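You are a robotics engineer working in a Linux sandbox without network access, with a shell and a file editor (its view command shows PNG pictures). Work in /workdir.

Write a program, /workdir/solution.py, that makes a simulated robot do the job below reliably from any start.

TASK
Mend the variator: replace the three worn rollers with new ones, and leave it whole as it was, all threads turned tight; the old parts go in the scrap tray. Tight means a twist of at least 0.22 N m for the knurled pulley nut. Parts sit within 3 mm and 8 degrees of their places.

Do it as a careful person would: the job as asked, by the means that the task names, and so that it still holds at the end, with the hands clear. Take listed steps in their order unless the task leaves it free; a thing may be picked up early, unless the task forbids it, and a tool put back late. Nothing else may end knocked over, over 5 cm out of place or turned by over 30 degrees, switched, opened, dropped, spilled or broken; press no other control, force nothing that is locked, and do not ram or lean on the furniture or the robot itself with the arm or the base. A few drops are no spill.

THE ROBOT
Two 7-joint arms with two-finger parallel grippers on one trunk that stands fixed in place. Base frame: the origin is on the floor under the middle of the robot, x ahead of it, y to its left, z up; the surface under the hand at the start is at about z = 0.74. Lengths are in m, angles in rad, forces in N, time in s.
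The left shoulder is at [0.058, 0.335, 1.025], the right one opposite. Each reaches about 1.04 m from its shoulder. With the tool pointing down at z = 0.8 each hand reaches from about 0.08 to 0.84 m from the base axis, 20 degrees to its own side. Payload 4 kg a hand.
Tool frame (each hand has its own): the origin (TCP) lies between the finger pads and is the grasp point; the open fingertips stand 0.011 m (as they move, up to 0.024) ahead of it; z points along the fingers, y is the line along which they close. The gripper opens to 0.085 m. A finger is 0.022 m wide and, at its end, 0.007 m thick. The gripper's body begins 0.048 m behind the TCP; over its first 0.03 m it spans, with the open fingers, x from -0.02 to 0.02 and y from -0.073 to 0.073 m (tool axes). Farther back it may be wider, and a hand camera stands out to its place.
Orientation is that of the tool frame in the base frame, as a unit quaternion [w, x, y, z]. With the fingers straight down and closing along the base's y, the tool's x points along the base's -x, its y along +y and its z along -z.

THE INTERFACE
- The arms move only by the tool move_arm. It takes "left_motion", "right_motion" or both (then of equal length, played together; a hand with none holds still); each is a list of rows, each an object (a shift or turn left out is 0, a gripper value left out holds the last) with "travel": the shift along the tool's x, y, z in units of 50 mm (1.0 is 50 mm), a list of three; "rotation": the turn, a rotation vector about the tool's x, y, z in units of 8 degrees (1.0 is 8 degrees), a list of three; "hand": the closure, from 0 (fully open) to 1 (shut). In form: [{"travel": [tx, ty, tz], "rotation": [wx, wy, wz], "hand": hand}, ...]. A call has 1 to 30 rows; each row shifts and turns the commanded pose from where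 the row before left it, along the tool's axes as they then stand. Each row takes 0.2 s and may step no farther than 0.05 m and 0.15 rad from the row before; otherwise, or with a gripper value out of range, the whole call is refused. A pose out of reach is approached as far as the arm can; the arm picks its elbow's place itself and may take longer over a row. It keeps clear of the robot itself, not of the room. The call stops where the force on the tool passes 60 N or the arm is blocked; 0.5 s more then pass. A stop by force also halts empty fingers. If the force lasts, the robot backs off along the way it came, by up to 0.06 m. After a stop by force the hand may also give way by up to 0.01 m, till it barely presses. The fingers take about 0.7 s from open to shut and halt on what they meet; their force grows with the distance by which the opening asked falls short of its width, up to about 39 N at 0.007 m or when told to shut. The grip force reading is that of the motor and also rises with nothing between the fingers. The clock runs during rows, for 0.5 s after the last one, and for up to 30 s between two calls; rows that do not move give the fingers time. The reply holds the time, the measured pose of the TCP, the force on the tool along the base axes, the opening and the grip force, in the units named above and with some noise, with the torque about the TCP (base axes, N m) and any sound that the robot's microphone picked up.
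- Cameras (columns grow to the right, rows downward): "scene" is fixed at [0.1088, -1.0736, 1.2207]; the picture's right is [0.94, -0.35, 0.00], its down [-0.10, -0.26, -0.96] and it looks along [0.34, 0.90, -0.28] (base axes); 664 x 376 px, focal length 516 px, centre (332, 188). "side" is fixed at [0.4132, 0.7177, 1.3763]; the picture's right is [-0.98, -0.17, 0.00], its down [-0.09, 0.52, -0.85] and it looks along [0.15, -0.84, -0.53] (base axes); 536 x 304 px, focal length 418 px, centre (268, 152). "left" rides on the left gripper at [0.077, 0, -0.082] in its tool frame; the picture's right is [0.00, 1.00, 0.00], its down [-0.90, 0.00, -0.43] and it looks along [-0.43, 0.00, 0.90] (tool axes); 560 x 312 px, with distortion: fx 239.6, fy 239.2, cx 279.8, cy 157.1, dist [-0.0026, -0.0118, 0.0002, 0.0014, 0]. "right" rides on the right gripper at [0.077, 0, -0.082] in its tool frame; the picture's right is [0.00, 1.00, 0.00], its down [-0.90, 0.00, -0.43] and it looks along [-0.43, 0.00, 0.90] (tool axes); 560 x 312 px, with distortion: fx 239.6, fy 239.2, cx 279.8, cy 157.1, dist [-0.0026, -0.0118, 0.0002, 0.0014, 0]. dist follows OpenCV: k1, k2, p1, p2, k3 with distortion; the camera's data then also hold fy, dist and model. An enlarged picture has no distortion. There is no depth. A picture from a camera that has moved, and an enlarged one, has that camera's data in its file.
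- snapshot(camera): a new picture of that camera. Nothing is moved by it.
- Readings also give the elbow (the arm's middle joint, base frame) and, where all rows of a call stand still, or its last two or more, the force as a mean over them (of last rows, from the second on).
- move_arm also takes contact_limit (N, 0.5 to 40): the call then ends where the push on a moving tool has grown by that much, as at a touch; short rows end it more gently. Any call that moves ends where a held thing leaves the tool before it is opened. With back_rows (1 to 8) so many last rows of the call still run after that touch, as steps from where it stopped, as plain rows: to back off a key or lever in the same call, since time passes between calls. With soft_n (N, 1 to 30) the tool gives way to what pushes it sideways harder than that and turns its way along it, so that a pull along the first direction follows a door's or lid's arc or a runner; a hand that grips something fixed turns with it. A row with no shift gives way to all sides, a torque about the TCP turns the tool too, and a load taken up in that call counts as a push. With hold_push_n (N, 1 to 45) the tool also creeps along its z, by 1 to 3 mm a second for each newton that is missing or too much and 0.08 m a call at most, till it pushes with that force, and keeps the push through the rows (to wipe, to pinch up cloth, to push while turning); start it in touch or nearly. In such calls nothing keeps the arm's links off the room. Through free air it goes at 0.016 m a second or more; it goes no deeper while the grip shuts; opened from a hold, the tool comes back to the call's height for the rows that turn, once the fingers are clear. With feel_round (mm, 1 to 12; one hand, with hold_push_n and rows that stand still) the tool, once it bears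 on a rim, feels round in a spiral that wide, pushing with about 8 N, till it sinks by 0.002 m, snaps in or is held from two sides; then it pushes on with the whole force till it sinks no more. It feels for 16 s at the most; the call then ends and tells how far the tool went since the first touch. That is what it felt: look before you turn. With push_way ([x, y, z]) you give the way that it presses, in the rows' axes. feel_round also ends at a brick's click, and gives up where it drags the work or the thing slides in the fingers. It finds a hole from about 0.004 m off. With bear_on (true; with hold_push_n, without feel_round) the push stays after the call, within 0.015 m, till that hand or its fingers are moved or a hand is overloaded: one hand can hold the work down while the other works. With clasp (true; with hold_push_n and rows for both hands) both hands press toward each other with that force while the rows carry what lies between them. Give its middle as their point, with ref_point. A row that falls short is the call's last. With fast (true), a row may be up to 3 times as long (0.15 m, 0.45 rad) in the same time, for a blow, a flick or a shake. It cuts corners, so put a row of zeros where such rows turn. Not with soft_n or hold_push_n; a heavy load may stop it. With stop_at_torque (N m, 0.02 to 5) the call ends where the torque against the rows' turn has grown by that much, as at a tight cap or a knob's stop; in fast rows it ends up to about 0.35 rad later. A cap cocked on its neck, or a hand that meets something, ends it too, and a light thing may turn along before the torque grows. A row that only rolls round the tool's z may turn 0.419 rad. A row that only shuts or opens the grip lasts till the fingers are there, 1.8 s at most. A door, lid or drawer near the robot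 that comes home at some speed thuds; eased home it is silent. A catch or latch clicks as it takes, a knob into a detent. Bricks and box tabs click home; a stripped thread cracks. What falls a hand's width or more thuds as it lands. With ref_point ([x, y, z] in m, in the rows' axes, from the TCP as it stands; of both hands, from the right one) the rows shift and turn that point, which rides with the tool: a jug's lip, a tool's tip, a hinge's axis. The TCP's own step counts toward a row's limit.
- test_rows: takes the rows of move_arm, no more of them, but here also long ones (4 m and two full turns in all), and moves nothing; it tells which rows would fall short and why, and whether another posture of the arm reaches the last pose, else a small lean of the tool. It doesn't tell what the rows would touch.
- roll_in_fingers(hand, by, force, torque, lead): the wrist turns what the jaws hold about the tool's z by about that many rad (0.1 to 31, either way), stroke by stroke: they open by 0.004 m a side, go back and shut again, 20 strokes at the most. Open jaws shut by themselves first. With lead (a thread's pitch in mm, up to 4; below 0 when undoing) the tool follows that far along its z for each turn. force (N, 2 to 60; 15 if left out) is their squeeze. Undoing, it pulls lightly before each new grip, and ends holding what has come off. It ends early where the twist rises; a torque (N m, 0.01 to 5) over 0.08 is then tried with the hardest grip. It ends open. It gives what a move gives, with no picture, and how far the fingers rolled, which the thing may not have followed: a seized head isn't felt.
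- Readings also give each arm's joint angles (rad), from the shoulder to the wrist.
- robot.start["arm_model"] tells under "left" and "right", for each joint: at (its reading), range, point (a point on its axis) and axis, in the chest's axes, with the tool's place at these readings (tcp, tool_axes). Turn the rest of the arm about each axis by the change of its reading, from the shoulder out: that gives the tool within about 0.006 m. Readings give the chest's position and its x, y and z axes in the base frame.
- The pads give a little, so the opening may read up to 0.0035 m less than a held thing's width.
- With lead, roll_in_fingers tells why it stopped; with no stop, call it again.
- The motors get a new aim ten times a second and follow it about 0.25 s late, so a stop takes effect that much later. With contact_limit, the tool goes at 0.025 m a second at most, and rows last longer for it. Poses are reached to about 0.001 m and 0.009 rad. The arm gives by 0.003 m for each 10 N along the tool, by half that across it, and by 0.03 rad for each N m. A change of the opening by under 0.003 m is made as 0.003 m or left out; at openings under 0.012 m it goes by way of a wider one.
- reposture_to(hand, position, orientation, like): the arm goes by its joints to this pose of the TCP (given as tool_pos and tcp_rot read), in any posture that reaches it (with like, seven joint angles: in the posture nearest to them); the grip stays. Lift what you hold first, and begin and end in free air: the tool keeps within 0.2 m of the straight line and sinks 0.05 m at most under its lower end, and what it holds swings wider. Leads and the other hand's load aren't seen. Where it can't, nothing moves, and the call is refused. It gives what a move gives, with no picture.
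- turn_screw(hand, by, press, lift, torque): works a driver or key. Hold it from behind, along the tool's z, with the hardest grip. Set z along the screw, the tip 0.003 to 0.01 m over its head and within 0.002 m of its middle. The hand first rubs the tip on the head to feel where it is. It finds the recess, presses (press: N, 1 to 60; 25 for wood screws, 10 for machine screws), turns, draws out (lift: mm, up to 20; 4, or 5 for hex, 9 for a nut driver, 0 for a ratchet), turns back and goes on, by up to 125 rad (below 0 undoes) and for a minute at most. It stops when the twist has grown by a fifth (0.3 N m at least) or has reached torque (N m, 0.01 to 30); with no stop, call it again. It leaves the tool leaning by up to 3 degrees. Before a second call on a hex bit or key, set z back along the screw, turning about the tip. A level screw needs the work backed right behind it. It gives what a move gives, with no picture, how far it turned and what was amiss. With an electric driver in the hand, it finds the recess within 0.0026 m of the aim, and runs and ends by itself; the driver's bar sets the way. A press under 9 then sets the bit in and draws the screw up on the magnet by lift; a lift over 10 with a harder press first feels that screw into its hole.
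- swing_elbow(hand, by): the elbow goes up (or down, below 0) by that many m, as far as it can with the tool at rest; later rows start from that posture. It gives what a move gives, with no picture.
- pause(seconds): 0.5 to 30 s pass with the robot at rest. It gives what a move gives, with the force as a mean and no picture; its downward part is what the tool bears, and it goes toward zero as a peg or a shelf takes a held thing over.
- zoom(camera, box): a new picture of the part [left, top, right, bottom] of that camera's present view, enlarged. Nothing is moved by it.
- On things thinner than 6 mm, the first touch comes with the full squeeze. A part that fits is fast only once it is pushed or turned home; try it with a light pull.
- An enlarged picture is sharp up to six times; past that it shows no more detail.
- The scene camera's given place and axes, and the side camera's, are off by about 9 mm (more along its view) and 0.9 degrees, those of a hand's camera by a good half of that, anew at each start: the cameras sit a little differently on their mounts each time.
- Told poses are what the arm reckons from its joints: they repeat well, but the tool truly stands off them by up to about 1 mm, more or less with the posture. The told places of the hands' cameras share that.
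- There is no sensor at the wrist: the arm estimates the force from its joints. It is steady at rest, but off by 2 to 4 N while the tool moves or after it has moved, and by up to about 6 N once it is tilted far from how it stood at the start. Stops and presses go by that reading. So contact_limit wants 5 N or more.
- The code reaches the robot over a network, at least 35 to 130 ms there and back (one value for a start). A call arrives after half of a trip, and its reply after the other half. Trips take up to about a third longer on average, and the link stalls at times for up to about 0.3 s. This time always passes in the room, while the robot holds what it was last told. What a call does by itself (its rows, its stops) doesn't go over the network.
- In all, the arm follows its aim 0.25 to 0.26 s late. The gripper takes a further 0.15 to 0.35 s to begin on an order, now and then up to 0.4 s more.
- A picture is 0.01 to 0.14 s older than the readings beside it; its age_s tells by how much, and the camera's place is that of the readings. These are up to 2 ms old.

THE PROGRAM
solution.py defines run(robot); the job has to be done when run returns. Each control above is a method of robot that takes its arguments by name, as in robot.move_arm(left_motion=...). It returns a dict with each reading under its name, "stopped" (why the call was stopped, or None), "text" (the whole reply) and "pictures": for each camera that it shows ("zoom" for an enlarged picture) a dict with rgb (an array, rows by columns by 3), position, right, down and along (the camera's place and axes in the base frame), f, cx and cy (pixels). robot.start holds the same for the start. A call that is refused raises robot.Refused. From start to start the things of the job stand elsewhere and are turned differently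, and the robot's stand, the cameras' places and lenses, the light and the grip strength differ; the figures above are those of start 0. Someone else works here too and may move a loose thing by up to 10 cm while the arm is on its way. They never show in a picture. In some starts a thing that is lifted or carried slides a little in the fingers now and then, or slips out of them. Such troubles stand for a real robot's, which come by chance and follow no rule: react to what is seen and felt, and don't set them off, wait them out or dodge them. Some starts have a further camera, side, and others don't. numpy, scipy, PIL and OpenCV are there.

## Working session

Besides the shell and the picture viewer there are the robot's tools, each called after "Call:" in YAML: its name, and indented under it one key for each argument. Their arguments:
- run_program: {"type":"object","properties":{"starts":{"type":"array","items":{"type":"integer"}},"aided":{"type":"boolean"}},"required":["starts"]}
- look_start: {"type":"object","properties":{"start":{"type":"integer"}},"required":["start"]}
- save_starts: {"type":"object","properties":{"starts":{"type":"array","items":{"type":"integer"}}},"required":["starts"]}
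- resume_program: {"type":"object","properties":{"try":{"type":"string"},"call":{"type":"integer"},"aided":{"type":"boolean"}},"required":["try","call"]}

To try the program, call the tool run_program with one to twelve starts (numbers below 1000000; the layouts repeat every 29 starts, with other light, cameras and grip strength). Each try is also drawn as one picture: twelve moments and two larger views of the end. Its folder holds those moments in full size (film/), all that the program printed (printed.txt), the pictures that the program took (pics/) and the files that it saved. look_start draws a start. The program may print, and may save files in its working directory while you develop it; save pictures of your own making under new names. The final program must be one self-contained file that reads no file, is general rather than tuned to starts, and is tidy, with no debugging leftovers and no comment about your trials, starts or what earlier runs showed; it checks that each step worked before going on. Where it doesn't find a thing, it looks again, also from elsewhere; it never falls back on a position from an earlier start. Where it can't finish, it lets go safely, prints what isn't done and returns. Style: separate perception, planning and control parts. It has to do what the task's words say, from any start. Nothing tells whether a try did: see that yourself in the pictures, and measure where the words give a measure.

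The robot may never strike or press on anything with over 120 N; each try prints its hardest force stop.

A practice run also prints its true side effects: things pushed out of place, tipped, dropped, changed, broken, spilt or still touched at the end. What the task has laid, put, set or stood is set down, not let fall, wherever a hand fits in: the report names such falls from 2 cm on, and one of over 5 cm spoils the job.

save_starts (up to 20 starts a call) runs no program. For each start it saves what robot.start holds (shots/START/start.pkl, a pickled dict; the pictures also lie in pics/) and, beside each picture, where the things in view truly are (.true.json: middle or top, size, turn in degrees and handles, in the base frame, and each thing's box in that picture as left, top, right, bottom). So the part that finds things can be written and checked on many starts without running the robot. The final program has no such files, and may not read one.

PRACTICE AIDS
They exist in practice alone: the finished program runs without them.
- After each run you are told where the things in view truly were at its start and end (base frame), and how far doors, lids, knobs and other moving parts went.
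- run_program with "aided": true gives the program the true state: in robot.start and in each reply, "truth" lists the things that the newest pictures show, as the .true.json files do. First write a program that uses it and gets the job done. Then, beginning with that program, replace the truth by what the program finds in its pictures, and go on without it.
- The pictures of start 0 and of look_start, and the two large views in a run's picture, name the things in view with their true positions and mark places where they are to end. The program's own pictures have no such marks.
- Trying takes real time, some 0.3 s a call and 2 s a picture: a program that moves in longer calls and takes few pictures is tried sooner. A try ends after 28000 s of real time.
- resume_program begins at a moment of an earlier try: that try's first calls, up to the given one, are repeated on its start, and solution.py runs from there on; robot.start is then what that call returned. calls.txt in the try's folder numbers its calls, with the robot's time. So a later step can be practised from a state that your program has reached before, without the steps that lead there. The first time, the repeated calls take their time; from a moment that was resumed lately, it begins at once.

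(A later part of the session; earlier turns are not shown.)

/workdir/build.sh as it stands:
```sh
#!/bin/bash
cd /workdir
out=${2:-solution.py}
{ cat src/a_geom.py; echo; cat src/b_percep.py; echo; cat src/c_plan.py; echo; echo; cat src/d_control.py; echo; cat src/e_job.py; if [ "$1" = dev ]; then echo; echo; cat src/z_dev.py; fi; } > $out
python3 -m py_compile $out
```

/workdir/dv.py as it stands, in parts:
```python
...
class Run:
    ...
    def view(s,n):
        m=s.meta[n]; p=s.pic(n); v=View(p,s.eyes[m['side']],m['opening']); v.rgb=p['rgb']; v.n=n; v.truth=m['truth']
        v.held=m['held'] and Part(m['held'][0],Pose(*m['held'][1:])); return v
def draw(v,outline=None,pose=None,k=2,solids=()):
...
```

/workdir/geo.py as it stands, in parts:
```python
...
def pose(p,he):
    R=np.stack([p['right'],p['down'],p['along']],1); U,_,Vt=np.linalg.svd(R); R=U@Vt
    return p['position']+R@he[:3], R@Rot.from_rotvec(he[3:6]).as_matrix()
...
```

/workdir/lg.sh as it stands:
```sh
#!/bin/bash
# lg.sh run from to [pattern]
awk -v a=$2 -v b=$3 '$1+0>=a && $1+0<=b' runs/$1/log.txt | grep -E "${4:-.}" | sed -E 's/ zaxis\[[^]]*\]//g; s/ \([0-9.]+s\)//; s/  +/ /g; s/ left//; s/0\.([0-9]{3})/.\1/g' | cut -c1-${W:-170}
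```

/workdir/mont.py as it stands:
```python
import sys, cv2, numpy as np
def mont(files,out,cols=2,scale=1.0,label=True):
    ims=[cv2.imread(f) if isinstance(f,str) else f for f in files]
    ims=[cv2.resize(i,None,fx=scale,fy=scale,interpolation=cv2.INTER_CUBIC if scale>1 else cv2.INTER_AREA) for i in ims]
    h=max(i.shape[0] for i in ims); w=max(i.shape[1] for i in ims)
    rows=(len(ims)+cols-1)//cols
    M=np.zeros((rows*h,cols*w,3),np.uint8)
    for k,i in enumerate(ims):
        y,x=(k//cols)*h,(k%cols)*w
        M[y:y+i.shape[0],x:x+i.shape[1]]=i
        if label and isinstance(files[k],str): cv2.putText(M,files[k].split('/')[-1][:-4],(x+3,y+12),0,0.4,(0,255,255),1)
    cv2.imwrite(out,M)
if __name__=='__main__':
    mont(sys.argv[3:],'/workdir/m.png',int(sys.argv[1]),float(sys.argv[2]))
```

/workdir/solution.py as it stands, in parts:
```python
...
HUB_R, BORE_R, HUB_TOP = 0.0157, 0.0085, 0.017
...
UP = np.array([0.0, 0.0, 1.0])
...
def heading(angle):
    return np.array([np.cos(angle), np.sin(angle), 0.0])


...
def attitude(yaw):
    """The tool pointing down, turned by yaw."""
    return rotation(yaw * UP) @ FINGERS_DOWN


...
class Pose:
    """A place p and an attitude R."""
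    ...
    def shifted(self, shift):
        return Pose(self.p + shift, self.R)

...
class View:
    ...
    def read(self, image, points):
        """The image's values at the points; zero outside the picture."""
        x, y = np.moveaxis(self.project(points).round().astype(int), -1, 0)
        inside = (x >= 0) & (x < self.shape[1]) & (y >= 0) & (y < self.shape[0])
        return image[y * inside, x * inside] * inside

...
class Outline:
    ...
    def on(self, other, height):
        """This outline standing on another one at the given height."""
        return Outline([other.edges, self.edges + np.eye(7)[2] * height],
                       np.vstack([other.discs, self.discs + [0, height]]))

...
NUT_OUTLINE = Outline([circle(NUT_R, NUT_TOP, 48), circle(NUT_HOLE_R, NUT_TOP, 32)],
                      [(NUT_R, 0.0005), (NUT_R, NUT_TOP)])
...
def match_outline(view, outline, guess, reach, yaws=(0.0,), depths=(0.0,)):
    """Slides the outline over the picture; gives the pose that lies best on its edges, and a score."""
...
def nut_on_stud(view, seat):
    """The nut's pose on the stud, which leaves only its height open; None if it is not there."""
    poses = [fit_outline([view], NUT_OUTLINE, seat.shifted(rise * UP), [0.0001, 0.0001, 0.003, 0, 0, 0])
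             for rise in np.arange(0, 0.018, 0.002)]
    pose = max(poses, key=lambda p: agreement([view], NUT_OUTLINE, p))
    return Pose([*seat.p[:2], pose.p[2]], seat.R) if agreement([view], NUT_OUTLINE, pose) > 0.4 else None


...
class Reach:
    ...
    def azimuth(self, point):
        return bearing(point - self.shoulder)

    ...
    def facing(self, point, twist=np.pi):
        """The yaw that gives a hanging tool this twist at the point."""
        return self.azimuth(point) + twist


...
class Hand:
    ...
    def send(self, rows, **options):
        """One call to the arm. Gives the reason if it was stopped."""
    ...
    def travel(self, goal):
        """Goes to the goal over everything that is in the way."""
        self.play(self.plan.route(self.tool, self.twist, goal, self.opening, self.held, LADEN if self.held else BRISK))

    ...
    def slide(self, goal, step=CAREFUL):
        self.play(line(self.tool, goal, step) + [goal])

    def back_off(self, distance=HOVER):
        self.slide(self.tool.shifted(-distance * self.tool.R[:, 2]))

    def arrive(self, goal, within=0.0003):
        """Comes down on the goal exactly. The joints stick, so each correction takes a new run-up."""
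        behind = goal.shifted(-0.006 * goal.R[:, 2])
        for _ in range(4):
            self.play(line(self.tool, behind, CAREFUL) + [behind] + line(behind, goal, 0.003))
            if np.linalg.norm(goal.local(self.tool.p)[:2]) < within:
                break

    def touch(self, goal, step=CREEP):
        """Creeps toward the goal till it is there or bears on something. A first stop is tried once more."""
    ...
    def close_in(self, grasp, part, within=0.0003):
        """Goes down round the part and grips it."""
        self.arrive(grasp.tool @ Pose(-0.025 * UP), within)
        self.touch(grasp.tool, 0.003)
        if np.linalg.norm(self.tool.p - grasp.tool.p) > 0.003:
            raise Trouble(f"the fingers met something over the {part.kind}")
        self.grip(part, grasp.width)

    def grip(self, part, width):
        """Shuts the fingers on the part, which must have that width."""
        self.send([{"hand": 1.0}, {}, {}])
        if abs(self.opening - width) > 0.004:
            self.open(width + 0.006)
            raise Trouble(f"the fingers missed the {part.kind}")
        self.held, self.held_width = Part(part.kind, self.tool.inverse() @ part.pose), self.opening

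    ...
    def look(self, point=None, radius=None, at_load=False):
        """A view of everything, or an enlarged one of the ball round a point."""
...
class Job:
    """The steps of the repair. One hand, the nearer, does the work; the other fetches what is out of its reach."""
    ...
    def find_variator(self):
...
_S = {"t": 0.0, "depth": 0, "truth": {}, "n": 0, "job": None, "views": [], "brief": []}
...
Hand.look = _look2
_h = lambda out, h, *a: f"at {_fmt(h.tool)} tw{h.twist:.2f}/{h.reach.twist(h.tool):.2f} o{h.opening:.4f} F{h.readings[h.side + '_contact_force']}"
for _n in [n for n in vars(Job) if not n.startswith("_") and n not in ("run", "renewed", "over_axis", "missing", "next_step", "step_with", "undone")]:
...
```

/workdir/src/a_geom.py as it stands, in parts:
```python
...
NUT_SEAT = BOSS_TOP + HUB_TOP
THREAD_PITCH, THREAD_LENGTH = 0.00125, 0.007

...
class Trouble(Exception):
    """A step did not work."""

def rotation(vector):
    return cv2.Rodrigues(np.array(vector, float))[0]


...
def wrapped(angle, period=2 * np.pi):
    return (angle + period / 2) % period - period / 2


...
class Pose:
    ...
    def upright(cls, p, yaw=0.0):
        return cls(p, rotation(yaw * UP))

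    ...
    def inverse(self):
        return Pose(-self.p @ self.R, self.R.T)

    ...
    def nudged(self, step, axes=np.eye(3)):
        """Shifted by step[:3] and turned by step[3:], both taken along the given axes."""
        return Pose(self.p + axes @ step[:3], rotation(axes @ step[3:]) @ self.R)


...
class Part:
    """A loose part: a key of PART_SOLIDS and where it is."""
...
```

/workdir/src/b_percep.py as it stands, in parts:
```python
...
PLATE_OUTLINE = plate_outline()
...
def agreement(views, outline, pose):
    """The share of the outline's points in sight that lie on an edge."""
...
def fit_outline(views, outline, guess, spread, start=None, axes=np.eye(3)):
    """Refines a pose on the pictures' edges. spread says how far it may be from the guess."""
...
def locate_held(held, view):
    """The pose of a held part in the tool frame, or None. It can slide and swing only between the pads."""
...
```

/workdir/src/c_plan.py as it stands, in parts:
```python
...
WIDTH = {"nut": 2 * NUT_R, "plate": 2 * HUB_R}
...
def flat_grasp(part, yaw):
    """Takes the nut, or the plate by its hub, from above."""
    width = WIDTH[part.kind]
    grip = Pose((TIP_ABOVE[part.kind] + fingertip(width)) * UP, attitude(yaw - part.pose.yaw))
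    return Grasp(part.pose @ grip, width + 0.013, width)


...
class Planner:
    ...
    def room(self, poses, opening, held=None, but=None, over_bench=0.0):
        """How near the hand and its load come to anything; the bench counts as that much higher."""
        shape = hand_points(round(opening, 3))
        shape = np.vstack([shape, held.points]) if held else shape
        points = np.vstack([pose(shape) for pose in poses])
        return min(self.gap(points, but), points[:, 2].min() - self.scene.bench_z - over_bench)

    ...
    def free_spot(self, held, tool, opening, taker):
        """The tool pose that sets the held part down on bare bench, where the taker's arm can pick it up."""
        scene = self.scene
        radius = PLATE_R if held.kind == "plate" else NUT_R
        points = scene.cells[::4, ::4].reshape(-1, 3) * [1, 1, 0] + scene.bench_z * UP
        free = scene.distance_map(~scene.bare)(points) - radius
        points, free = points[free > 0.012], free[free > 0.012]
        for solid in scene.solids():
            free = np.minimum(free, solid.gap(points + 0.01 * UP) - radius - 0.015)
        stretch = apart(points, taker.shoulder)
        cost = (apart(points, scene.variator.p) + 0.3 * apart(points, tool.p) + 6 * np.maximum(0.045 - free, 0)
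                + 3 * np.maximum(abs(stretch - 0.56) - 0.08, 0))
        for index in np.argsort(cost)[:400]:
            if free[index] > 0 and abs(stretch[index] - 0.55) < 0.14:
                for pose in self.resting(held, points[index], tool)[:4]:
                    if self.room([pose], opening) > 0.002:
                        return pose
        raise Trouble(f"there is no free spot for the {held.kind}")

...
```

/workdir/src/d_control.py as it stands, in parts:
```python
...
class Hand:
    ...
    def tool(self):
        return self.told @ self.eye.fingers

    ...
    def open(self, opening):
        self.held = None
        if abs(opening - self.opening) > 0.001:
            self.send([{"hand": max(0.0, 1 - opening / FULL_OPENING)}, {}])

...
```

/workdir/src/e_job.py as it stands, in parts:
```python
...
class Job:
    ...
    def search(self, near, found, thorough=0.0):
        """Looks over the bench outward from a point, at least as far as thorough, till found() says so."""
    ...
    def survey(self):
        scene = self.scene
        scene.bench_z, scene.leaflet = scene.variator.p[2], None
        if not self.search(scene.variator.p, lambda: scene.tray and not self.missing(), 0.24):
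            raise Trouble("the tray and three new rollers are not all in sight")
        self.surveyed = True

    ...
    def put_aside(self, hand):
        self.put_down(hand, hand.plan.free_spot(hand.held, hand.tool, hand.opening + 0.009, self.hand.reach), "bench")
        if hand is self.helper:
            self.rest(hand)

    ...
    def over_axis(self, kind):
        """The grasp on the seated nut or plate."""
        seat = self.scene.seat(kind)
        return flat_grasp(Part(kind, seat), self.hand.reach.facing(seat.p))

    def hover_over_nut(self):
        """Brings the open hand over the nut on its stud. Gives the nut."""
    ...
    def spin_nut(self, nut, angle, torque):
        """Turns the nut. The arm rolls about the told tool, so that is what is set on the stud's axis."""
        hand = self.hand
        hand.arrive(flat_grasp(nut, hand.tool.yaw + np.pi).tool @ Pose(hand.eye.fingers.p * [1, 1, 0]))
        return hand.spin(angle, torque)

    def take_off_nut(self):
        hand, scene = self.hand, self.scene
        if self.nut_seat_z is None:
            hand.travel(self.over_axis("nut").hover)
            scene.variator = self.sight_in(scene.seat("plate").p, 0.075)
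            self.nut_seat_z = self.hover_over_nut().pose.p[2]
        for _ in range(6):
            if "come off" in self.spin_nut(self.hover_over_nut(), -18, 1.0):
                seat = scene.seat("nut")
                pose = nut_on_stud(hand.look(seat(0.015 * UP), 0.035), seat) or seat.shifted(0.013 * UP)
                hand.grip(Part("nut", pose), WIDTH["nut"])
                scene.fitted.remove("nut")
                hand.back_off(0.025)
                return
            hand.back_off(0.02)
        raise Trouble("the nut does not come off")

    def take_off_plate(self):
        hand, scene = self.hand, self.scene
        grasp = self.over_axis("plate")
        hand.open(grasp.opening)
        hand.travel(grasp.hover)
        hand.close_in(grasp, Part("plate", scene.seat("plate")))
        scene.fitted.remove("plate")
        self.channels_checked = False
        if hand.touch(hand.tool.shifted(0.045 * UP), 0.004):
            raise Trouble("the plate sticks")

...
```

```bash
cd /workdir; for r in 013_start0 013_start14 013_start23; do echo $r; W=170 ./lg.sh $r 0 3000 "locate_held (plate|nut)|sight_fingers|seat_plate|start_nut|put_aside" | grep -v "seat_plate\|start_nut\|put_aside" | head -12; done;  W=210 ./lg.sh 013_start0 1500 3000 "seat_plate|insert|arrive|touch|locate_held|TROUBLE|locate " | grep -A7 "seat_plate" | head -20
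```

```text
013_start0
 29.3 #15 sight_fingers V15 -> P(-.0007,-.0000,.0016|y0.0) 
1384.2 #155 locate_held nut:P(-.0007,.0005,.0257|y145.4) V155 -> P(-.0014,-.0000,.0263|y145.4) TRUE err_mm [-0.9 0.3 -1.9] yaw 153.0 tilt 0
1408.5 #168 locate_held plate:P(-.0004,-.0001,.0276|y-24.3) V168 -> P(-.0025,.0000,.0275|y-23.5) TRUE err_mm [-0.7 0.3 -1.4] yaw -121.0 tilt 1
1729.4 #370 locate_held plate:P(.0003,.0002,.0285|y-24.8) V370 -> P(-.0013,.0001,.0279|y-22.9) TRUE err_mm [-0.1 0.2 -1.4] yaw -92.0 tilt 0
1767.9 #395 locate_held nut:P(-.0009,.0003,.0261|y137.5) V395 
013_start14
 37.3 #17 sight_fingers V17 -> P(-.0005,-.0002,-.0009|y0.0) 
 302.7 #64 locate_held nut:P(-.0015,.0008,.0245|y149.8) V64 
 330.4 #81 locate_held plate:P(-.0005,.0001,.0294|y-20.0) V81 -> P(-.0027,.0000,.0312|y-19.8) TRUE err_mm [ 0.6 -1.1 1.1] yaw -58.0 tilt 0
 683.7 #304 locate_held plate:P(.0005,.0004,.0285|y-20.3) V304 -> P(-.0017,.0000,.0275|y-19.7) TRUE err_mm [ 1. -0.5 0.8] yaw -88.0 tilt 0
 773.6 #359 locate_held plate:P(-.0017,.0000,.0275|y-19.7) V359 -> P(-.0016,.0000,.0276|y-19.6) TRUE err_mm [ 0.8 -0.1 1.2] yaw -116.0 tilt 1
 815.2 #386 locate_held plate:P(-.0002,-.0002,.0292|y-19.9) V386 -> P(-.0019,.0000,.0280|y-19.4) TRUE err_mm [1. 0.4 1.3] yaw -88.0 tilt 0
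 911.1 #444 locate_held plate:P(-.0019,.0000,.0280|y-19.4) V444 
 952.0 #470 locate_held plate:P(-.0008,-.0000,.0280|y-20.0) V470 -> P(-.0016,-.0000,.0266|y-19.6) TRUE err_mm [ 1. -0.7 1. ] yaw -88.0 tilt 0
1037.3 #519 locate_held plate:P(-.0016,-.0000,.0266|y-19.6) V519 -> P(-.0016,-.0000,.0266|y-20.0) TRUE err_mm [ 1. -0.2 1.6] yaw -56.0 tilt 0
1081.8 #546 locate_held plate:P(.0001,.0003,.0286|y-20.2) V546 -> P(-.0018,-.0000,.0326|y-22.5) TRUE err_mm [1.1 0.1 1.3] yaw -87.0 tilt 0
1147.2 #587 locate_held nut:P(.0001,-.0001,.0259|y131.8) V587 -> P(-.0017,-.0001,.0249|y131.8) TRUE err_mm [1. 0.1 1.1] yaw -74.0 tilt 0
013_start23
 30.1 #15 sight_fingers V15 -> P(.0013,-.0001,.0005|y0.0) 
 739.9 #103 locate_held nut:P(.0011,.0008,.0248|y-164.0) V103 -> P(.0005,.0000,.0258|y-164.0) TRUE err_mm [-2. -0.2 0.6] yaw -78.0 tilt 0
1725.7 #368 seat_plate 
1729.4 #370 locate_held plate:P(.0003,.0002,.0285|y-24.8) V370 -> P(-.0013,.0001,.0279|y-22.9) TRUE err_mm [-0.1 0.2 -1.4] yaw -92.0 tilt 0
1729.4 #370 insert P(.6617,.0593,.8404|y-22.8) .0340 .0020 [[0, 0, 0, 0, 0, 0], [0, 0, 0, 0, 0, .0150], [0, 0, 0, 0, 0, -.0150], [.0010, 0, 0, 0, 0, 0], [-.0010, 0, 0, 0, 0, 0], [0, 0, 0, 0, 0, .0350]]
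1732.6 #372 arrive P(.6617,.0593,.8744|y-22.8) errs [0.7 0.3 0.1] [ 0.1 -0.2 -0.4]
1742.9 #377 touch P(.6619,.0595,.8384|y-22.4) -> False err_mm [-1.5 0.2 -2.2] F[-4.3, 0.9, 1.4]
1755.0 #387 locate nut:P(.6440,.2080,.7385|y-150.1) [V385, V387] .7385 -> P(.6463,.2075,.7386|y-150.1) TRUE err_mm [ 0.3 0.5 -1.4] yaw 152.0 tilt 0
1759.1 #390 arrive P(.6458,.2075,.7898|y-12.2) errs [ 0.1 -0.1 0.5]
1761.4 #391 touch P(.6458,.2075,.7648|y-12.2) .0030 -> False err_mm [ 0.8 -0.4 0.1] F[0.6, -0.8, 0.9]
```

```bash
cd /workdir; W=200 ./lg.sh 013_start14 650 686; cat > t2.py <<'E'
from dv import *
r=Run('013_start14')
v=r.view(304)
print(v.held.pose.p, v.opening, v.f)
g=v.tool@v.held.pose
p=v.tool@locate_held(v.held,v)
for sp in ([0.004,0.004,0.004,0.03,0.03,0.03],[0.004,0.004,0.004,0,0,0.03]):
    q=fit_outline([v],PLATE_OUTLINE,g,sp,start=p,axes=v.tool.R); l=v.tool.inverse()@q
    print(l.p*1000,l.R[:,2],agreement([v],PLATE_OUTLINE,q))
ns=[n for n in r.meta if n<304][-1]; v0=r.view(ns)
mont([draw(v,PLATE_OUTLINE,g,2),draw(v,PLATE_OUTLINE,p,2)],'m.png',1)
E
python3 t2.py
```

```text
 651.1 #280 travel P(.6152,.3347,.8141|y12.5) at P(.6147,.3345,.8132|y12.4) tw3.28/3.35 o.0449 F[-0.8, -0.3, 1.1]
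 651.1 #281 locate_again plate:P(.6152,.3347,.7406|y32.4) V281 
 651.1 #281 !! TROUBLE take the plate has been moved
 651.1 #281 recover 
 651.1 #281 straighten at P(.6147,.3345,.8132|y12.4) tw3.28/3.35 o.0449 F[-0.8, -0.3, 1.1]
 651.1 #281 straighten right at P(.4617,-.4756,1.0249|y91.9) tw5.14/5.09 o.0852 F[1.4, 0.6, 0.1]
 651.1 #281 rest right
 651.1 #281 take_flat plate:P(.6152,.3347,.7406|y32.4)
 651.1 #281 measure plate:P(.6152,.3347,.7406|y32.4)
 651.1 #281 inspect [.6152 .3347 .7406]
 652.3 #282 travel P(.5876,.3344,.8435|y0.9) at P(.5876,.3348,.8441|y1.0) tw3.11/3.14 o.0449 F[-1.6, 0.1, 0.3]
 652.3 #283 note V283 [] tray P(.6889,-.0867,.7405|y96.9) leaflet [.8793 .1097 .7405] nut[.516 .176] pla[.615 .335] wor[ .707 -.054] wor[ .692 -.102] wor[ .668 -0.06 ]
 652.3 #283 two_views [.6152 .3347 .7406] .0775
 653.3 #284 travel P(.5876,.3344,.8435|y0.9) at P(.5876,.3346,.8433|y0.7) tw3.11/3.14 o.0449 F[-2.2, -0.6, 1.0]
 657.0 #286 travel P(.6194,.3074,.8435|y99.0) at P(.6196,.3071,.8435|y98.9) tw4.61/4.90 o.0449 F[-1.0, 1.3, 1.1]
 657.0 #287 two_views -> [V285, V287] 
 657.0 #287 locate plate:P(.6152,.3347,.7406|y32.4) [V285, V287] .7405 
 657.0 #287 !! TROUBLE measure the plate is not where it was
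 657.0 #287 recover 
 657.0 #287 straighten at P(.6196,.3071,.8435|y98.9) tw4.61/4.90 o.0449 F[-1.0, 1.3, 1.1]
 657.0 #287 straighten right at P(.4617,-.4756,1.0249|y91.9) tw5.14/5.09 o.0852 F[1.4, 0.6, 0.1]
 657.0 #287 rest right
 657.0 #287 find_missing 
 657.0 #287 search [.6152 .3347 .7406]
 657.0 #287 inspect [0.62 0.32 .7405] .3400
 658.8 #288 travel P(.6231,.3305,.9884|y73.0) at P(.6229,.3314,.9885|y72.9) tw4.23/4.40 o.0449 F[-2.4, 0.4, 1.9]
 658.8 #289 spot_flat V289 plate [[ True True True ... False False False]
 658.8 #289 note V289 [plate] tray P(.6889,-.0867,.7405|y96.9) leaflet [.8793 .1097 .7405] nut[.516 .176] wor[ .707 -.054] wor[ .692 -.102] wor[ .668 -0.06 ] pla[.562 .336]
 658.8 #289 search -> True 
 658.8 #289 take_flat plate:P(.5624,.3361,.7405|y32.4)
 658.8 #289 measure plate:P(.5624,.3361,.7405|y32.4)
 658.8 #289 inspect [.5624 .3361 .7405]
 662.7 #290 travel P(.5551,.3095,.8434|y74.7) at P(.5539,.3090,.8432|y75.0) tw4.21/4.49 o.0449 F[-1.3, 1.2, 1.2]
 662.7 #291 note V291 [] tray P(.6889,-.0867,.7405|y96.9) leaflet [.8793 .1097 .7405] nut[.516 .176] wor[ .707 -.054] wor[ .692 -.102] wor[ .668 -0.06 ] pla[.562 .336]
 662.7 #291 two_views [.5624 .3361 .7405] .0775
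 664.3 #292 travel P(.5447,.3150,.8434|y50.2) at P(.5455,.3142,.8432|y50.1) tw3.84/4.04 o.0449 F[-1.3, 0.1, 0.5]
 668.1 #294 travel P(.5441,.3567,.8434|y-48.0) at P(.5441,.3568,.8429|y-48.2) tw2.37/2.24 o.0449 F[-1.8, 0.0, -1.3]
 668.1 #295 two_views -> [V293, V295] 
 668.1 #295 locate plate:P(.5624,.3361,.7405|y32.4) [V293, V295] .7405 -> P(.5623,.3359,.7406|y32.5) TRUE err_mm [ 1.3 -1.1 1.1] yaw -58.0 tilt 0
 668.1 #295 take plate:P(.5623,.3359,.7406|y32.5) G(P(.5623,.3359,.7691|y12.6) o.044 w.031)
 670.8 #296 travel P(.5623,.3359,.8141|y12.6) at P(.5619,.3358,.8142|y12.7) tw3.26/3.34 o.0449 F[-1.0, 0.6, 1.1]
 670.8 #297 locate_again plate:P(.5623,.3359,.7406|y32.5) V297 -> P(.5619,.3363,.7406|y32.4) TRUE err_mm [ 0.9 -0.7 1.1] yaw -58.0 tilt 0
 674.2 #299 arrive P(.5619,.3363,.7941|y12.5) errs [ 0.8 -0.7 0. ] [-0.4 -0.1 -0.1]
 676.5 #300 touch P(.5619,.3363,.7691|y12.5) .0030 -> False err_mm [-0.6 -0.3 0.2] F[-1.2, -0.5, 1.2]
 678.3 #301 grip plate:P(.5619,.3363,.7406|y32.4) .0314 at P(.5611,.3365,.7691|y12.1) tw3.25/3.34 o.0295 F[-1.9, -0.2, 1.9]
 679.8 #302 seat_plate 
 683.7 #303 travel P(.6612,.1096,.8880|y-20.0) at P(.6618,.1101,.8883|y-19.9) tw3.15/3.14 o.0295 F[-2.4, 0.3, -2.5]
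 683.7 #303 check_hold
 683.7 #304 locate_held plate:P(.0005,.0004,.0285|y-20.3) V304 -> P(-.0017,.0000,.0275|y-19.7) TRUE err_mm [ 1. -0.5 0.8] yaw -88.0 tilt 0
 683.7 #304 insert P(.6626,.1091,.8421|y-19.7) .0340 .0020 [[0, 0, 0, 0, 0, 0], [0, 0, 0, 0, 0, .0150], [0, 0, 0, 0, 0, -.0150], [.0010, 0, 0, 0, 0, 0], [-.0010, 0, 0, 0, 0, 0], [0, 0, 0, 0, 0, .0350]
 685.2 #305 arrive P(.6626,.1091,.8761|y-19.7) errs [ 0.1 -0.2 0.7]
[0.0005 0.0004 0.0285] 0.0295 306.3
[-1.69    0.0748 27.6021] [ 0.01    0.0015 -0.9999] 0.8105263157894737
[-1.7014  0.0436 27.5259] [ 0.0062 -0.0013 -1.    ] 0.8210526315789474
```

View /workdir/m.png

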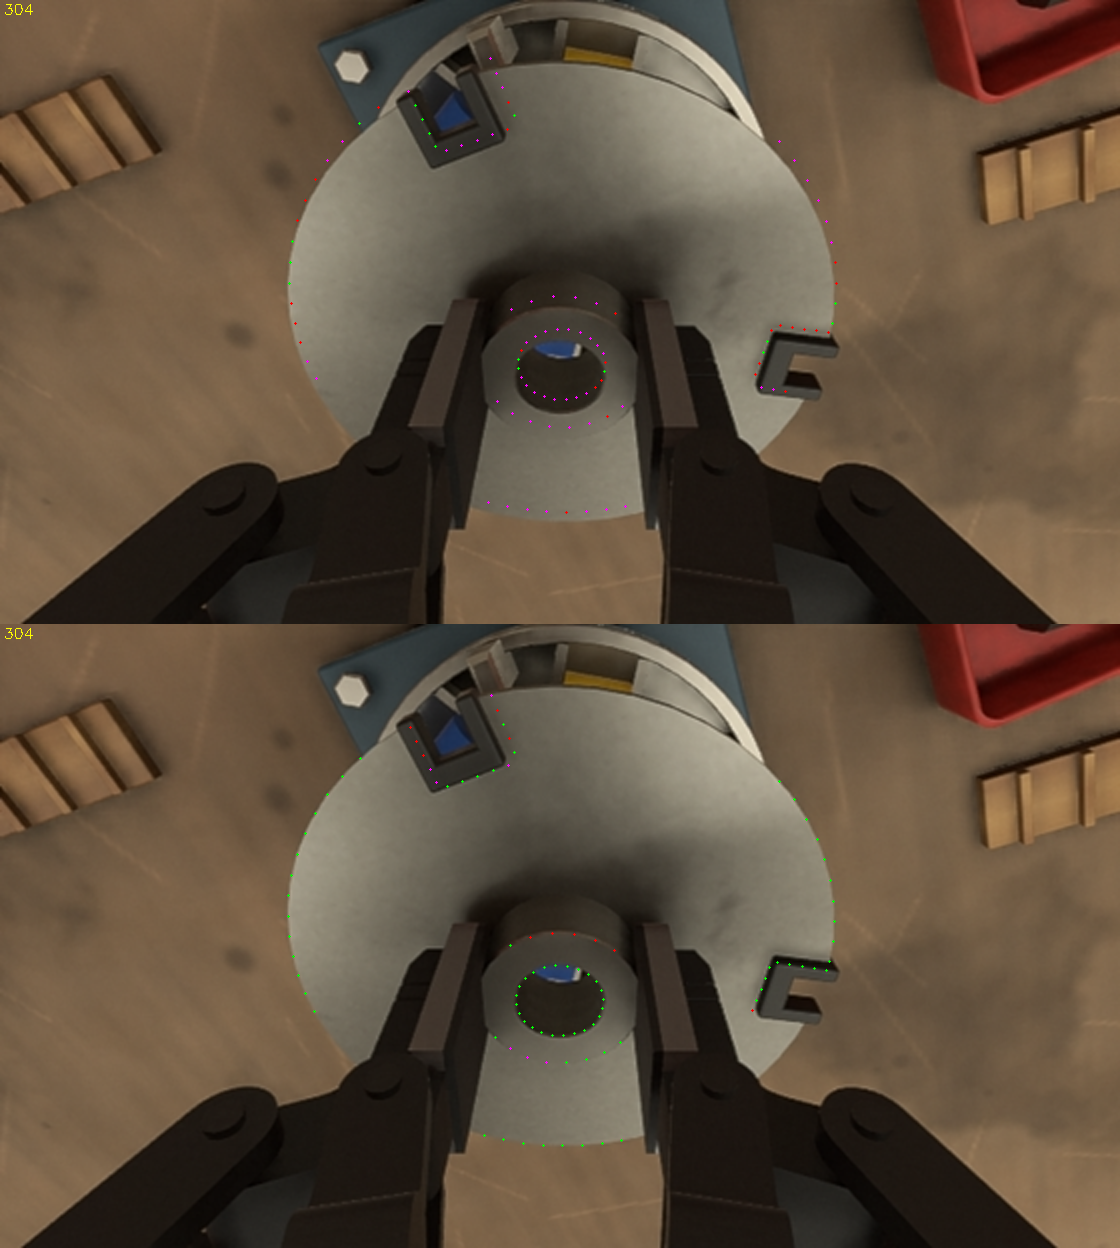

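```bash
cd /workdir; cat > t3.py <<'E'
import re,sys
for run in sys.argv[1:]:
    tw=None
    for l in open(f'runs/{run}/log.txt'):
        m=re.search(r' grip \w+ (.*?):P\(([-\d.]+),([-\d.]+),([-\d.]+).* tw([-\d.]+)/',l)
        if m: tw=float(m[5]); at=m[2],m[3],m[4]
        m=re.search(r'locate_held (.*?):P\(([-\d.]+),([-\d.]+),([-\d.]+).*?V(\d+) -> P\(([-\d.]+),([-\d.]+),([-\d.]+)',l)
        if m and tw is not None:
            print(run,m[1].ljust(12),'V'+m[5],'tw %.2f'%tw,at,'d',[round((float(m[6+i])-float(m[2+i]))*1000,1) for i in range(3)]); tw=None
E
python3 t3.py 013_start0 013_start14 013_start23 011_start0 011_start11
```

```text
013_start0 nut          V155 tw 5.90 ('0.6605', '0.0599', '0.8417') d [-0.7, -0.5, 0.6]
013_start0 plate        V168 tw 3.19 ('0.6605', '0.0599', '0.8125') d [-2.1, 0.1, -0.1]
013_start0 worn roller  V189 tw 3.91 ('0.6930', '0.0786', '0.7999') d [-1.0, 0.0, -0.6]
013_start0 worn roller  V205 tw 2.90 ('0.6278', '0.0790', '0.7999') d [-1.0, 0.0, -0.8]
013_start0 worn roller  V221 tw 2.03 ('0.6602', '0.0224', '0.7999') d [-0.2, 0.0, 0.0]
013_start0 new roller   V267 tw 1.69 ('0.5516', '0.0828', '0.7500') d [-0.8, 0.0, -0.4]
013_start0 new roller   V289 tw 3.62 ('0.4180', '-0.1565', '0.7500') d [-1.5, 0.0, -0.9]
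013_start0 new roller   V315 tw 2.88 ('0.5174', '0.1607', '0.7500') d [-1.5, 0.0, -0.7]
013_start0 new roller   V342 tw 3.40 ('0.7985', '-0.0133', '0.7500') d [-1.5, 0.0, -0.8]
013_start0 plate        V370 tw 2.70 ('0.4702', '-0.0344', '0.7386') d [-1.6, -0.1, -0.6]
013_start14 plate        V81 tw 3.21 ('0.6612', '0.1096', '0.8145') d [-2.2, -0.1, 1.8]
013_start14 worn roller  V106 tw 3.94 ('0.6935', '0.1283', '0.8019') d [-0.7, 0.0, -0.6]
013_start14 worn roller  V123 tw 3.02 ('0.6285', '0.1287', '0.8019') d [-1.3, 0.0, -1.1]
013_start14 worn roller  V142 tw 2.10 ('0.6613', '0.0722', '0.8019') d [0.0, 0.0, 0.2]
013_start14 new roller   V196 tw 4.36 ('0.5502', '0.0879', '0.7520') d [-1.3, 0.0, -0.8]
013_start14 new roller   V239 tw 5.03 ('0.6268', '0.2054', '0.7520') d [0.9, 0.0, 0.8]
013_start14 new roller   V261 tw 4.09 ('0.5695', '0.0163', '0.7520') d [-1.6, 0.0, -1.1]
013_start14 plate        V304 tw 3.25 ('0.5619', '0.3363', '0.7406') d [-2.2, -0.4, -1.0]
013_start14 plate        V386 tw 3.11 ('0.4694', '0.0467', '0.7404') d [-1.7, 0.2, -1.2]
013_start14 plate        V470 tw 3.29 ('0.4698', '-0.1138', '0.7405') d [-0.8, 0.0, -1.4]
013_start14 plate        V546 tw 3.14 ('0.6460', '0.4793', '0.7406') d [-1.9, -0.3, 4.0]
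013_start14 nut          V587 tw 3.22 ('0.5182', '0.1761', '0.7403') d [-1.8, 0.0, -1.0]
013_start23 nut          V103 tw 5.91 ('0.6580', '-0.0405', '0.8449') d [-0.6, -0.8, 1.0]Traceback (most recent call last):
  File "/workdir/t3.py", line 4, in <module>
    for l in open(f'runs/{run}/log.txt'):
             ~~~~^^^^^^^^^^^^^^^^^^^^^^^
FileNotFoundError: [Errno 2] No such file or directory: 'runs/011_start0/log.txt'
```

```bash
cd /workdir
cat > x2.py <<'E'
def EXPERIMENT(robot):
    job = Job(robot)
    job.find_variator()
    hand, scene = job.hand, job.scene
    seat = scene.seat("nut")
    radial = heading(hand.reach.azimuth(seat.p))
    axes = np.stack([radial, np.cross(UP, radial), UP], 1)
    def shot(tag):
        v = hand.look(scene.seat("plate").p, 0.07)
        out = []
        for sp in ([0.003, 0.003, 0, 0, 0, 0.01], [0.003, 0.003, 0.003, 0, 0, 0.01], [0.003, 0.003, 0.003, 0.03, 0.03, 0.01]):
            o = NUT_OUTLINE.on(PLATE_OUTLINE, HUB_TOP)
            g = scene.seat("plate")
            p = fit_outline([v], o, g, sp)
            out.append(np.round((p.p - g.p) @ axes * 1000, 1))
        print(tag, f"z{hand.tool.p[2]:.3f}", *out, np.round(p.R[:, 2] @ axes * 1000)[:2], np.round(hand.tool.R[:, 2] @ axes * 1000)[:2], f"{agreement([v], o, p):.2f}")
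    hand.open(0.05)
    for tw in (np.pi, 1.6):
        def at(z):
            return Pose([*seat.p[:2], z], attitude(hand.reach.facing(seat.p, tw)))
        hand.travel(at(0.92)); shot(f"tw{tw:.1f} travel")
        for z in (0.90, 0.88, 0.86):
            hand.slide(at(z)); shot("down")
        for z in (0.88, 0.90):
            hand.slide(at(z)); shot("up")
        hand.touch(at(0.86), 0.003); shot("touch")
        hand.slide(at(0.89))
        hand.slide(at(0.89).shifted(-0.04 * radial)); hand.slide(at(0.89)); shot("outward")
        hand.slide(at(0.89).shifted(0.02 * radial)); hand.slide(at(0.89)); shot("inward")
    _S["brief"].clear()
E
./build.sh dev; cat x2.py >> solution.py
```

```text
(no output)
```

Call:
run_program:
  starts: [0,14]

```text
start 0: the program ran to its end; ended at 75 s after 58 calls; force stops 0; side effects: none; picture: runs/014_start0/film.png
truly, at the start (base frame, m): blue roller middle [0.551, 0.081, 0.751], turned 71.0 degrees; blue roller middle [0.798, -0.014, 0.751], turned 172.0 degrees; yellow roller middle [0.66, 0.098, 0.801], turned 90.0 degrees; blue roller middle [0.418, -0.157, 0.751], turned -13.0 degrees; yellow roller middle [0.627, 0.041, 0.801], turned -150.0 degrees; ramp plate middle [0.661, 0.06, 0.822], turned -90.0 degrees; knurled pulley nut middle [0.66, 0.06, 0.838], turned -90.0 degrees; worn roller middle [0.66, 0.022, 0.801], turned -90.0 degrees; worn roller middle [0.627, 0.079, 0.801], turned 150.0 degrees; scrap tray top [0.696, -0.126, 0.744], turned -94.0 degrees; roller cradle middle [0.59, -0.16, 0.745], turned -90.0 degrees; roller cradle middle [0.73, 0.28, 0.745], turned -90.0 degrees; scrap tray middle [0.696, -0.126, 0.754], turned -94.0 degrees; roller cradle middle [0.78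, -0.16, 0.745], turned -90.0 degrees
truly, at the end (base frame, m): blue roller middle [0.551, 0.081, 0.751], turned 71.0 degrees; blue roller middle [0.798, -0.014, 0.751], turned 172.0 degrees; yellow roller middle [0.66, 0.098, 0.801], turned 90.0 degrees; blue roller middle [0.418, -0.157, 0.751], turned -13.0 degrees; yellow roller middle [0.627, 0.041, 0.801], turned -150.0 degrees; ramp plate middle [0.661, 0.06, 0.822], turned -90.0 degrees; knurled pulley nut middle [0.66, 0.06, 0.838], turned -90.0 degrees; worn roller middle [0.66, 0.022, 0.801], turned -90.0 degrees; worn roller middle [0.627, 0.079, 0.801], turned 150.0 degrees; scrap tray top [0.696, -0.126, 0.744], turned -94.0 degrees; scrap tray middle [0.696, -0.126, 0.754], turned -94.0 degrees; roller cradle middle [0.59, -0.16, 0.745], turned -90.0 degrees; roller cradle middle [0.73, 0.28, 0.745], turned -90.0 degrees; leaflet middle [0.937, 0.047, 0.873], turned -86.0 degrees; roller cradle middle [0.78, -0.16, 0.745], turned -90.0 degrees
tw3.1 travel z0.921 [0.2 0.  0. ] [-0.1  0.1 -0.6] [-0.2  0.1 -0.7] [ 4. -0.] [ 0. -2.] 0.95
down z0.900 [-0.1  0.2  0. ] [-0.2  0.2 -0. ] [-0.2  0.2 -0.1] [ 2. -1.] [ 0. -2.] 0.93
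down z0.880 [-0.4  0.1  0. ] [-0.3  0.   0.2] [-0.3  0.1  0.2] [-1. -2.] [-4.  7.] 0.93
down z0.860 [-0.7  0.1  0. ] [-0.3  0.1  0.7] [-0.3  0.1  0.7] [-2. -3.] [ 0. -2.] 0.91
up z0.880 [-0.2 -0.   0. ] [-0.2 -0.  -0. ] [-0.2  0.  -0.1] [ 0. -3.] [ 0. -2.] 0.93
up z0.899 [-0.1  0.2  0. ] [-0.1  0.2 -0. ] [-0.2  0.2 -0.1] [ 2. -2.] [ 2. -2.] 0.93
touch z0.860 [-0.3  0.   0. ] [-0.2 -0.   0.3] [-0.2  0.   0.2] [-0. -2.] [ 0. -2.] 0.89
outward z0.890 [-0.   0.5  0. ] [-0.   0.5 -0. ] [-0.   0.6 -0. ] [ 0. -2.] [ 1. -6.] 0.93
inward z0.889 [-0.2  0.1  0. ] [-0.1  0.   0.2] [-0.1  0.   0.2] [ 1. -1.] [-0.  2.] 0.92
tw1.6 travel z0.920 [-0.1  0.3  0. ] [-0.1  0.5 -0.4] [-0.1  0.4 -0.3] [1. 3.] [-1. -2.] 0.88
down z0.900 [0.5 0.2 0. ] [0.5 0.1 0.1] [0.5 0.1 0.2] [-1.  3.] [-1. -2.] 0.86
down z0.880 [0.1 0.2 0. ] [0.1 0.1 0.3] [0.1 0.  0.3] [-1.  4.] [-1. -2.] 0.89
down z0.859 [-0.1  0.5  0. ] [-0.1  0.2  0.5] [-0.1  0.1  0.6] [-0.  3.] [-1. -2.] 0.91
up z0.881 [0.2 0.4 0. ] [0.2 0.3 0.1] [0.2 0.3 0.2] [-1.  3.] [-1. -2.] 0.87
up z0.899 [0.2 0.4 0. ] [0.2 0.3 0.1] [0.2 0.3 0.2] [-1.  2.] [-1. -2.] 0.88
touch z0.860 [0.1 0.1 0. ] [ 0.1 -0.1  0.3] [ 0.1 -0.2  0.3] [-1.  4.] [-1. -2.] 0.91
outward z0.890 [-0. -0.  0.] [-0.   0.  -0.1] [-0.  -0.1  0. ] [-0.  3.] [ 1. -3.] 0.87
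inward z0.890 [0.2 0.1 0. ] [ 0.2  0.2 -0.1] [0.2 0.1 0. ] [-0.  3.] [ 1. -3.] 0.85
75s END

start 14: the program ran to its end; ended at 83 s after 60 calls; force stops 0; side effects: none; picture: runs/014_start14/film.png
truly, at the start (base frame, m): blue roller middle [0.625, 0.206, 0.751], turned 128.0 degrees; blue roller middle [0.569, 0.017, 0.751], turned 28.0 degrees; yellow roller middle [0.66, 0.148, 0.801], turned 90.0 degrees; blue roller middle [0.549, 0.089, 0.751], turned 47.0 degrees; yellow roller middle [0.627, 0.091, 0.801], turned -150.0 degrees; ramp plate middle [0.661, 0.11, 0.822], turned -90.0 degrees; knurled pulley nut middle [0.66, 0.11, 0.838], turned -90.0 degrees; worn roller middle [0.627, 0.129, 0.801], turned 150.0 degrees; scrap tray top [0.688, -0.087, 0.744], turned -83.0 degrees; roller cradle middle [0.59, -0.11, 0.745], turned -90.0 degrees; scrap tray middle [0.688, -0.087, 0.754], turned -83.0 degrees
truly, at the end (base frame, m): blue roller middle [0.625, 0.206, 0.751], turned 128.0 degrees; blue roller middle [0.569, 0.017, 0.751], turned 28.0 degrees; yellow roller middle [0.66, 0.148, 0.801], turned 90.0 degrees; blue roller middle [0.549, 0.089, 0.751], turned 47.0 degrees; yellow roller middle [0.627, 0.091, 0.801], turned -150.0 degrees; ramp plate middle [0.661, 0.11, 0.822], turned -90.0 degrees; knurled pulley nut middle [0.66, 0.11, 0.838], turned -90.0 degrees; worn roller middle [0.627, 0.129, 0.801], turned 150.0 degrees; scrap tray top [0.688, -0.087, 0.744], turned -83.0 degrees; scrap tray middle [0.688, -0.087, 0.754], turned -83.0 degrees; roller cradle middle [0.73, 0.33, 0.745], turned -90.0 degrees; roller cradle middle [0.59, -0.11, 0.745], turned -90.0 degrees; roller cradle middle [0.78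, -0.11, 0.745], turned -90.0 degrees; leaflet middle [0.97, 0.033, 0.873], turned -89.0 degrees
tw3.1 travel z0.920 [ 0.2 -0.1  0. ] [ 0.1 -0.1 -0.3] [ 0.1 -0.1 -0.3] [1. 1.] [ 2. -2.] 0.97
down z0.900 [-0.2  0.1  0. ] [-0.4  0.1 -0.3] [-0.4  0.1 -0.3] [-1.  2.] [-4.  1.] 0.92
down z0.879 [-0.3 -0.1  0. ] [-0.2 -0.1  0.1] [-0.1 -0.1  0.2] [-2.  1.] [ 0. -2.] 0.90
down z0.860 [-0.6  0.3  0. ] [-0.3  0.2  0.4] [-0.2  0.2  0.4] [-1.  1.] [ 0. -2.] 0.91
up z0.880 [-0.2 -0.1  0. ] [-0.1 -0.1  0.1] [-0.  -0.1  0.2] [-2.  1.] [ 0. -2.] 0.91
up z0.900 [0.1 0.1 0. ] [ 0.1  0.1 -0. ] [0.1 0.  0. ] [-1.  1.] [1. 6.] 0.93
touch z0.860 [-0.4 -0.   0. ] [-0.1 -0.1  0.5] [-0.  -0.1  0.5] [-2.  1.] [1. 6.] 0.92
outward z0.889 [-0.1  0.1  0. ] [-0.   0.1  0.2] [-0.   0.1  0.2] [-2.  1.] [-2. -2.] 0.91
inward z0.890 [-0.3  0.1  0. ] [-0.3  0.1  0. ] [-0.3  0.1  0.1] [-3.  1.] [ 5. -3.] 0.94
tw1.6 travel z0.921 [ 0.2 -0.   0. ] [ 0.2  0.1 -0.3] [ 0.2  0.1 -0.3] [-0.  1.] [-2.  1.] 0.94
down z0.900 [-0.2  0.1  0. ] [-0.2  0.1 -0.1] [-0.2  0.1 -0.1] [-0.  2.] [-2.  1.] 0.93
down z0.880 [0.1 0.1 0. ] [0.1 0.  0.1] [0.1 0.  0.1] [-0.  2.] [-1.  3.] 0.92
down z0.860 [-0.   0.3  0. ] [-0.   0.   0.3] [-0.   0.   0.3] [-0.  2.] [-1.  3.] 0.91
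up z0.880 [0.1 0.4 0. ] [0.1 0.2 0.2] [0.1 0.2 0.3] [-0.  2.] [-2. -6.] 0.93
up z0.901 [0.  0.1 0. ] [ 0.   0.1 -0. ] [0.  0.1 0. ] [-0.  2.] [3. 1.] 0.93
touch z0.860 [0.2 0.2 0. ] [0.2 0.  0.3] [ 0.2 -0.   0.3] [-1.  2.] [3. 1.] 0.89
outward z0.890 [0.3 0.1 0. ] [ 0.3 -0.1  0.3] [ 0.3 -0.1  0.3] [-1.  2.] [-5. -4.] 0.93
inward z0.890 [-0.   0.3  0. ] [-0.   0.2  0.2] [-0.   0.1  0.2] [-1.  2.] [-2.  1.] 0.92
83s END
```

```bash
cd /workdir; python3 - <<'E'
import re
s=open('src/e_job.py').read()
old=s[s.index('        for _ in range(6):\n            if "come off"'):s.index('    def take_off_plate(self):')]
new='''        for _ in range(8):
            nut = self.hover_over_nut()
            turns_left = (self.nut_seat_z + THREAD_LENGTH - nut.pose.p[2]) / THREAD_PITCH
            if "come off" not in self.spin_nut(nut, -min(18.0, 2 * np.pi * (max(turns_left, 0) + 1)), 1.0):
                hand.back_off(0.02)
                if turns_left > 1:
                    continue
                nut = self.hover_over_nut()
                hand.close_in(flat_grasp(nut, hand.tool.yaw + np.pi), nut)
            else:
                seat = scene.seat("nut")
                pose = nut_on_stud(hand.look(seat(0.015 * UP), 0.035), seat) or seat.shifted(0.013 * UP)
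                hand.grip(Part("nut", pose), WIDTH["nut"])
            if not hand.touch(hand.tool.shifted(0.02 * UP)):
                scene.fitted.remove("nut")
                return
            hand.open(WIDTH["nut"] + 0.013)
            hand.back_off(0.02)
        raise Trouble("the nut does not come off")

'''
s=s.replace(old,new)
open('src/e_job.py','w').write(s)
s=open('src/a_geom.py').read()
s=s.replace("THREAD_PITCH, THREAD_LENGTH = 0.00125, 0.007","THREAD_PITCH, THREAD_LENGTH = 0.00125, 0.008")
open('src/a_geom.py','w').write(s)
s=open('src/c_plan.py').read()
s=s.replace("if self.room([pose], opening) > 0.002:","if self.room([pose], opening, over_bench=-0.01) > 0.002:")
open('src/c_plan.py','w').write(s)
E
cat > x3.py <<'E'
def EXPERIMENT(robot):
    job = Job(robot)
    job.find_variator(); job.survey(); job.take_off_nut(); job.put_aside(job.hand)
    hand, scene = job.hand, job.scene
    seat = scene.seat("plate")
    def shot(tag):
        v = hand.look(hand.tool([0, 0, 0.028]), 0.065, at_load=True)
        g = Pose.upright([*seat.p[:2], max(seat.p[2], hand.tool.p[2] - 0.0285) if hand.held else seat.p[2]], seat.yaw)
        p, _ = match_outline(v, PLATE_OUTLINE, g, 0.006, depths=(-0.003, 0, 0.003))
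        p = fit_outline([v], PLATE_OUTLINE, p, [0.003, 0.003, 0.003, 0.03, 0.03, 0.02])
        l = v.tool.inverse() @ p
        print(tag, "in tool", np.round(l.p * 1000, 1), np.round(l.R[:2, 2] * 1000), "seat", np.round((p.p - seat.p) * 1000, 1), round(wrapped(p.yaw - seat.yaw, 2 * np.pi / 3), 3), f"{agreement([v], PLATE_OUTLINE, p):.2f}", hand.readings[hand.side + "_contact_force"])
        return l
    grasp = job.over_axis("plate")
    hand.open(grasp.opening); hand.travel(grasp.hover); shot("hover")
    hand.arrive(grasp.tool); shot("open")
    hand.grip(Part("plate", seat), grasp.width); scene.fitted.remove("plate"); shot("gripped")
    hand.touch(hand.tool.shifted(0.004 * UP)); shot("up4")
    hand.touch(hand.tool.shifted(0.02 * UP)); shot("up24")
    hand.touch(hand.tool.shifted(0.02 * UP)); shot("up44")
    def report(tag):
        r = hand.readings
        print("  ", tag, f"t{r['time']:.0f}", np.round((hand.tool.p - goal.p) * 1000, 1), round(wrapped(hand.tool.yaw - goal.yaw), 3), r[hand.side + "_contact_force"], [l[:160] for l in r["text"].split("\n") if not l.startswith(("left_", "right_", "chest", "time", "truth"))])
    for nudge in ([0] * 6, [0.002, 0, 0, 0, 0, 0], [0, 0.002, 0, 0, 0, 0.04], [-0.002, -0.002, 0, 0, 0, -0.04]):
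        hand.held.pose = shot("held")
        goal = Pose.upright(seat.p, seat.yaw) @ hand.held.pose.inverse()
        aim = goal.nudged(np.array(nudge, float), goal.R)
        hand.slide(aim.shifted(0.034 * UP))
        hand.touch(aim.shifted(-0.002 * UP)); report(f"touch {nudge}")
        if hand.tool.p[2] - goal.p[2] > 0.012:
            hand.send([{}] * 3, hold_push_n=8, feel_round=4); report("feel")
        if hand.tool.p[2] - goal.p[2] > 0.004:
            hand.send([{"rotation": [0, 0, w]} for w in [0.1] * 5 + [-0.1] * 10 + [0.1] * 5], hold_push_n=6, soft_n=5); report("rock")
        shot("end")
        hand.touch(hand.tool.shifted((goal.p[2] + 0.044 - hand.tool.p[2]) * UP), 0.003)
    _S["brief"].clear()
E
./build.sh dev; cat x3.py >> solution.py
```

```text
(no output)
```

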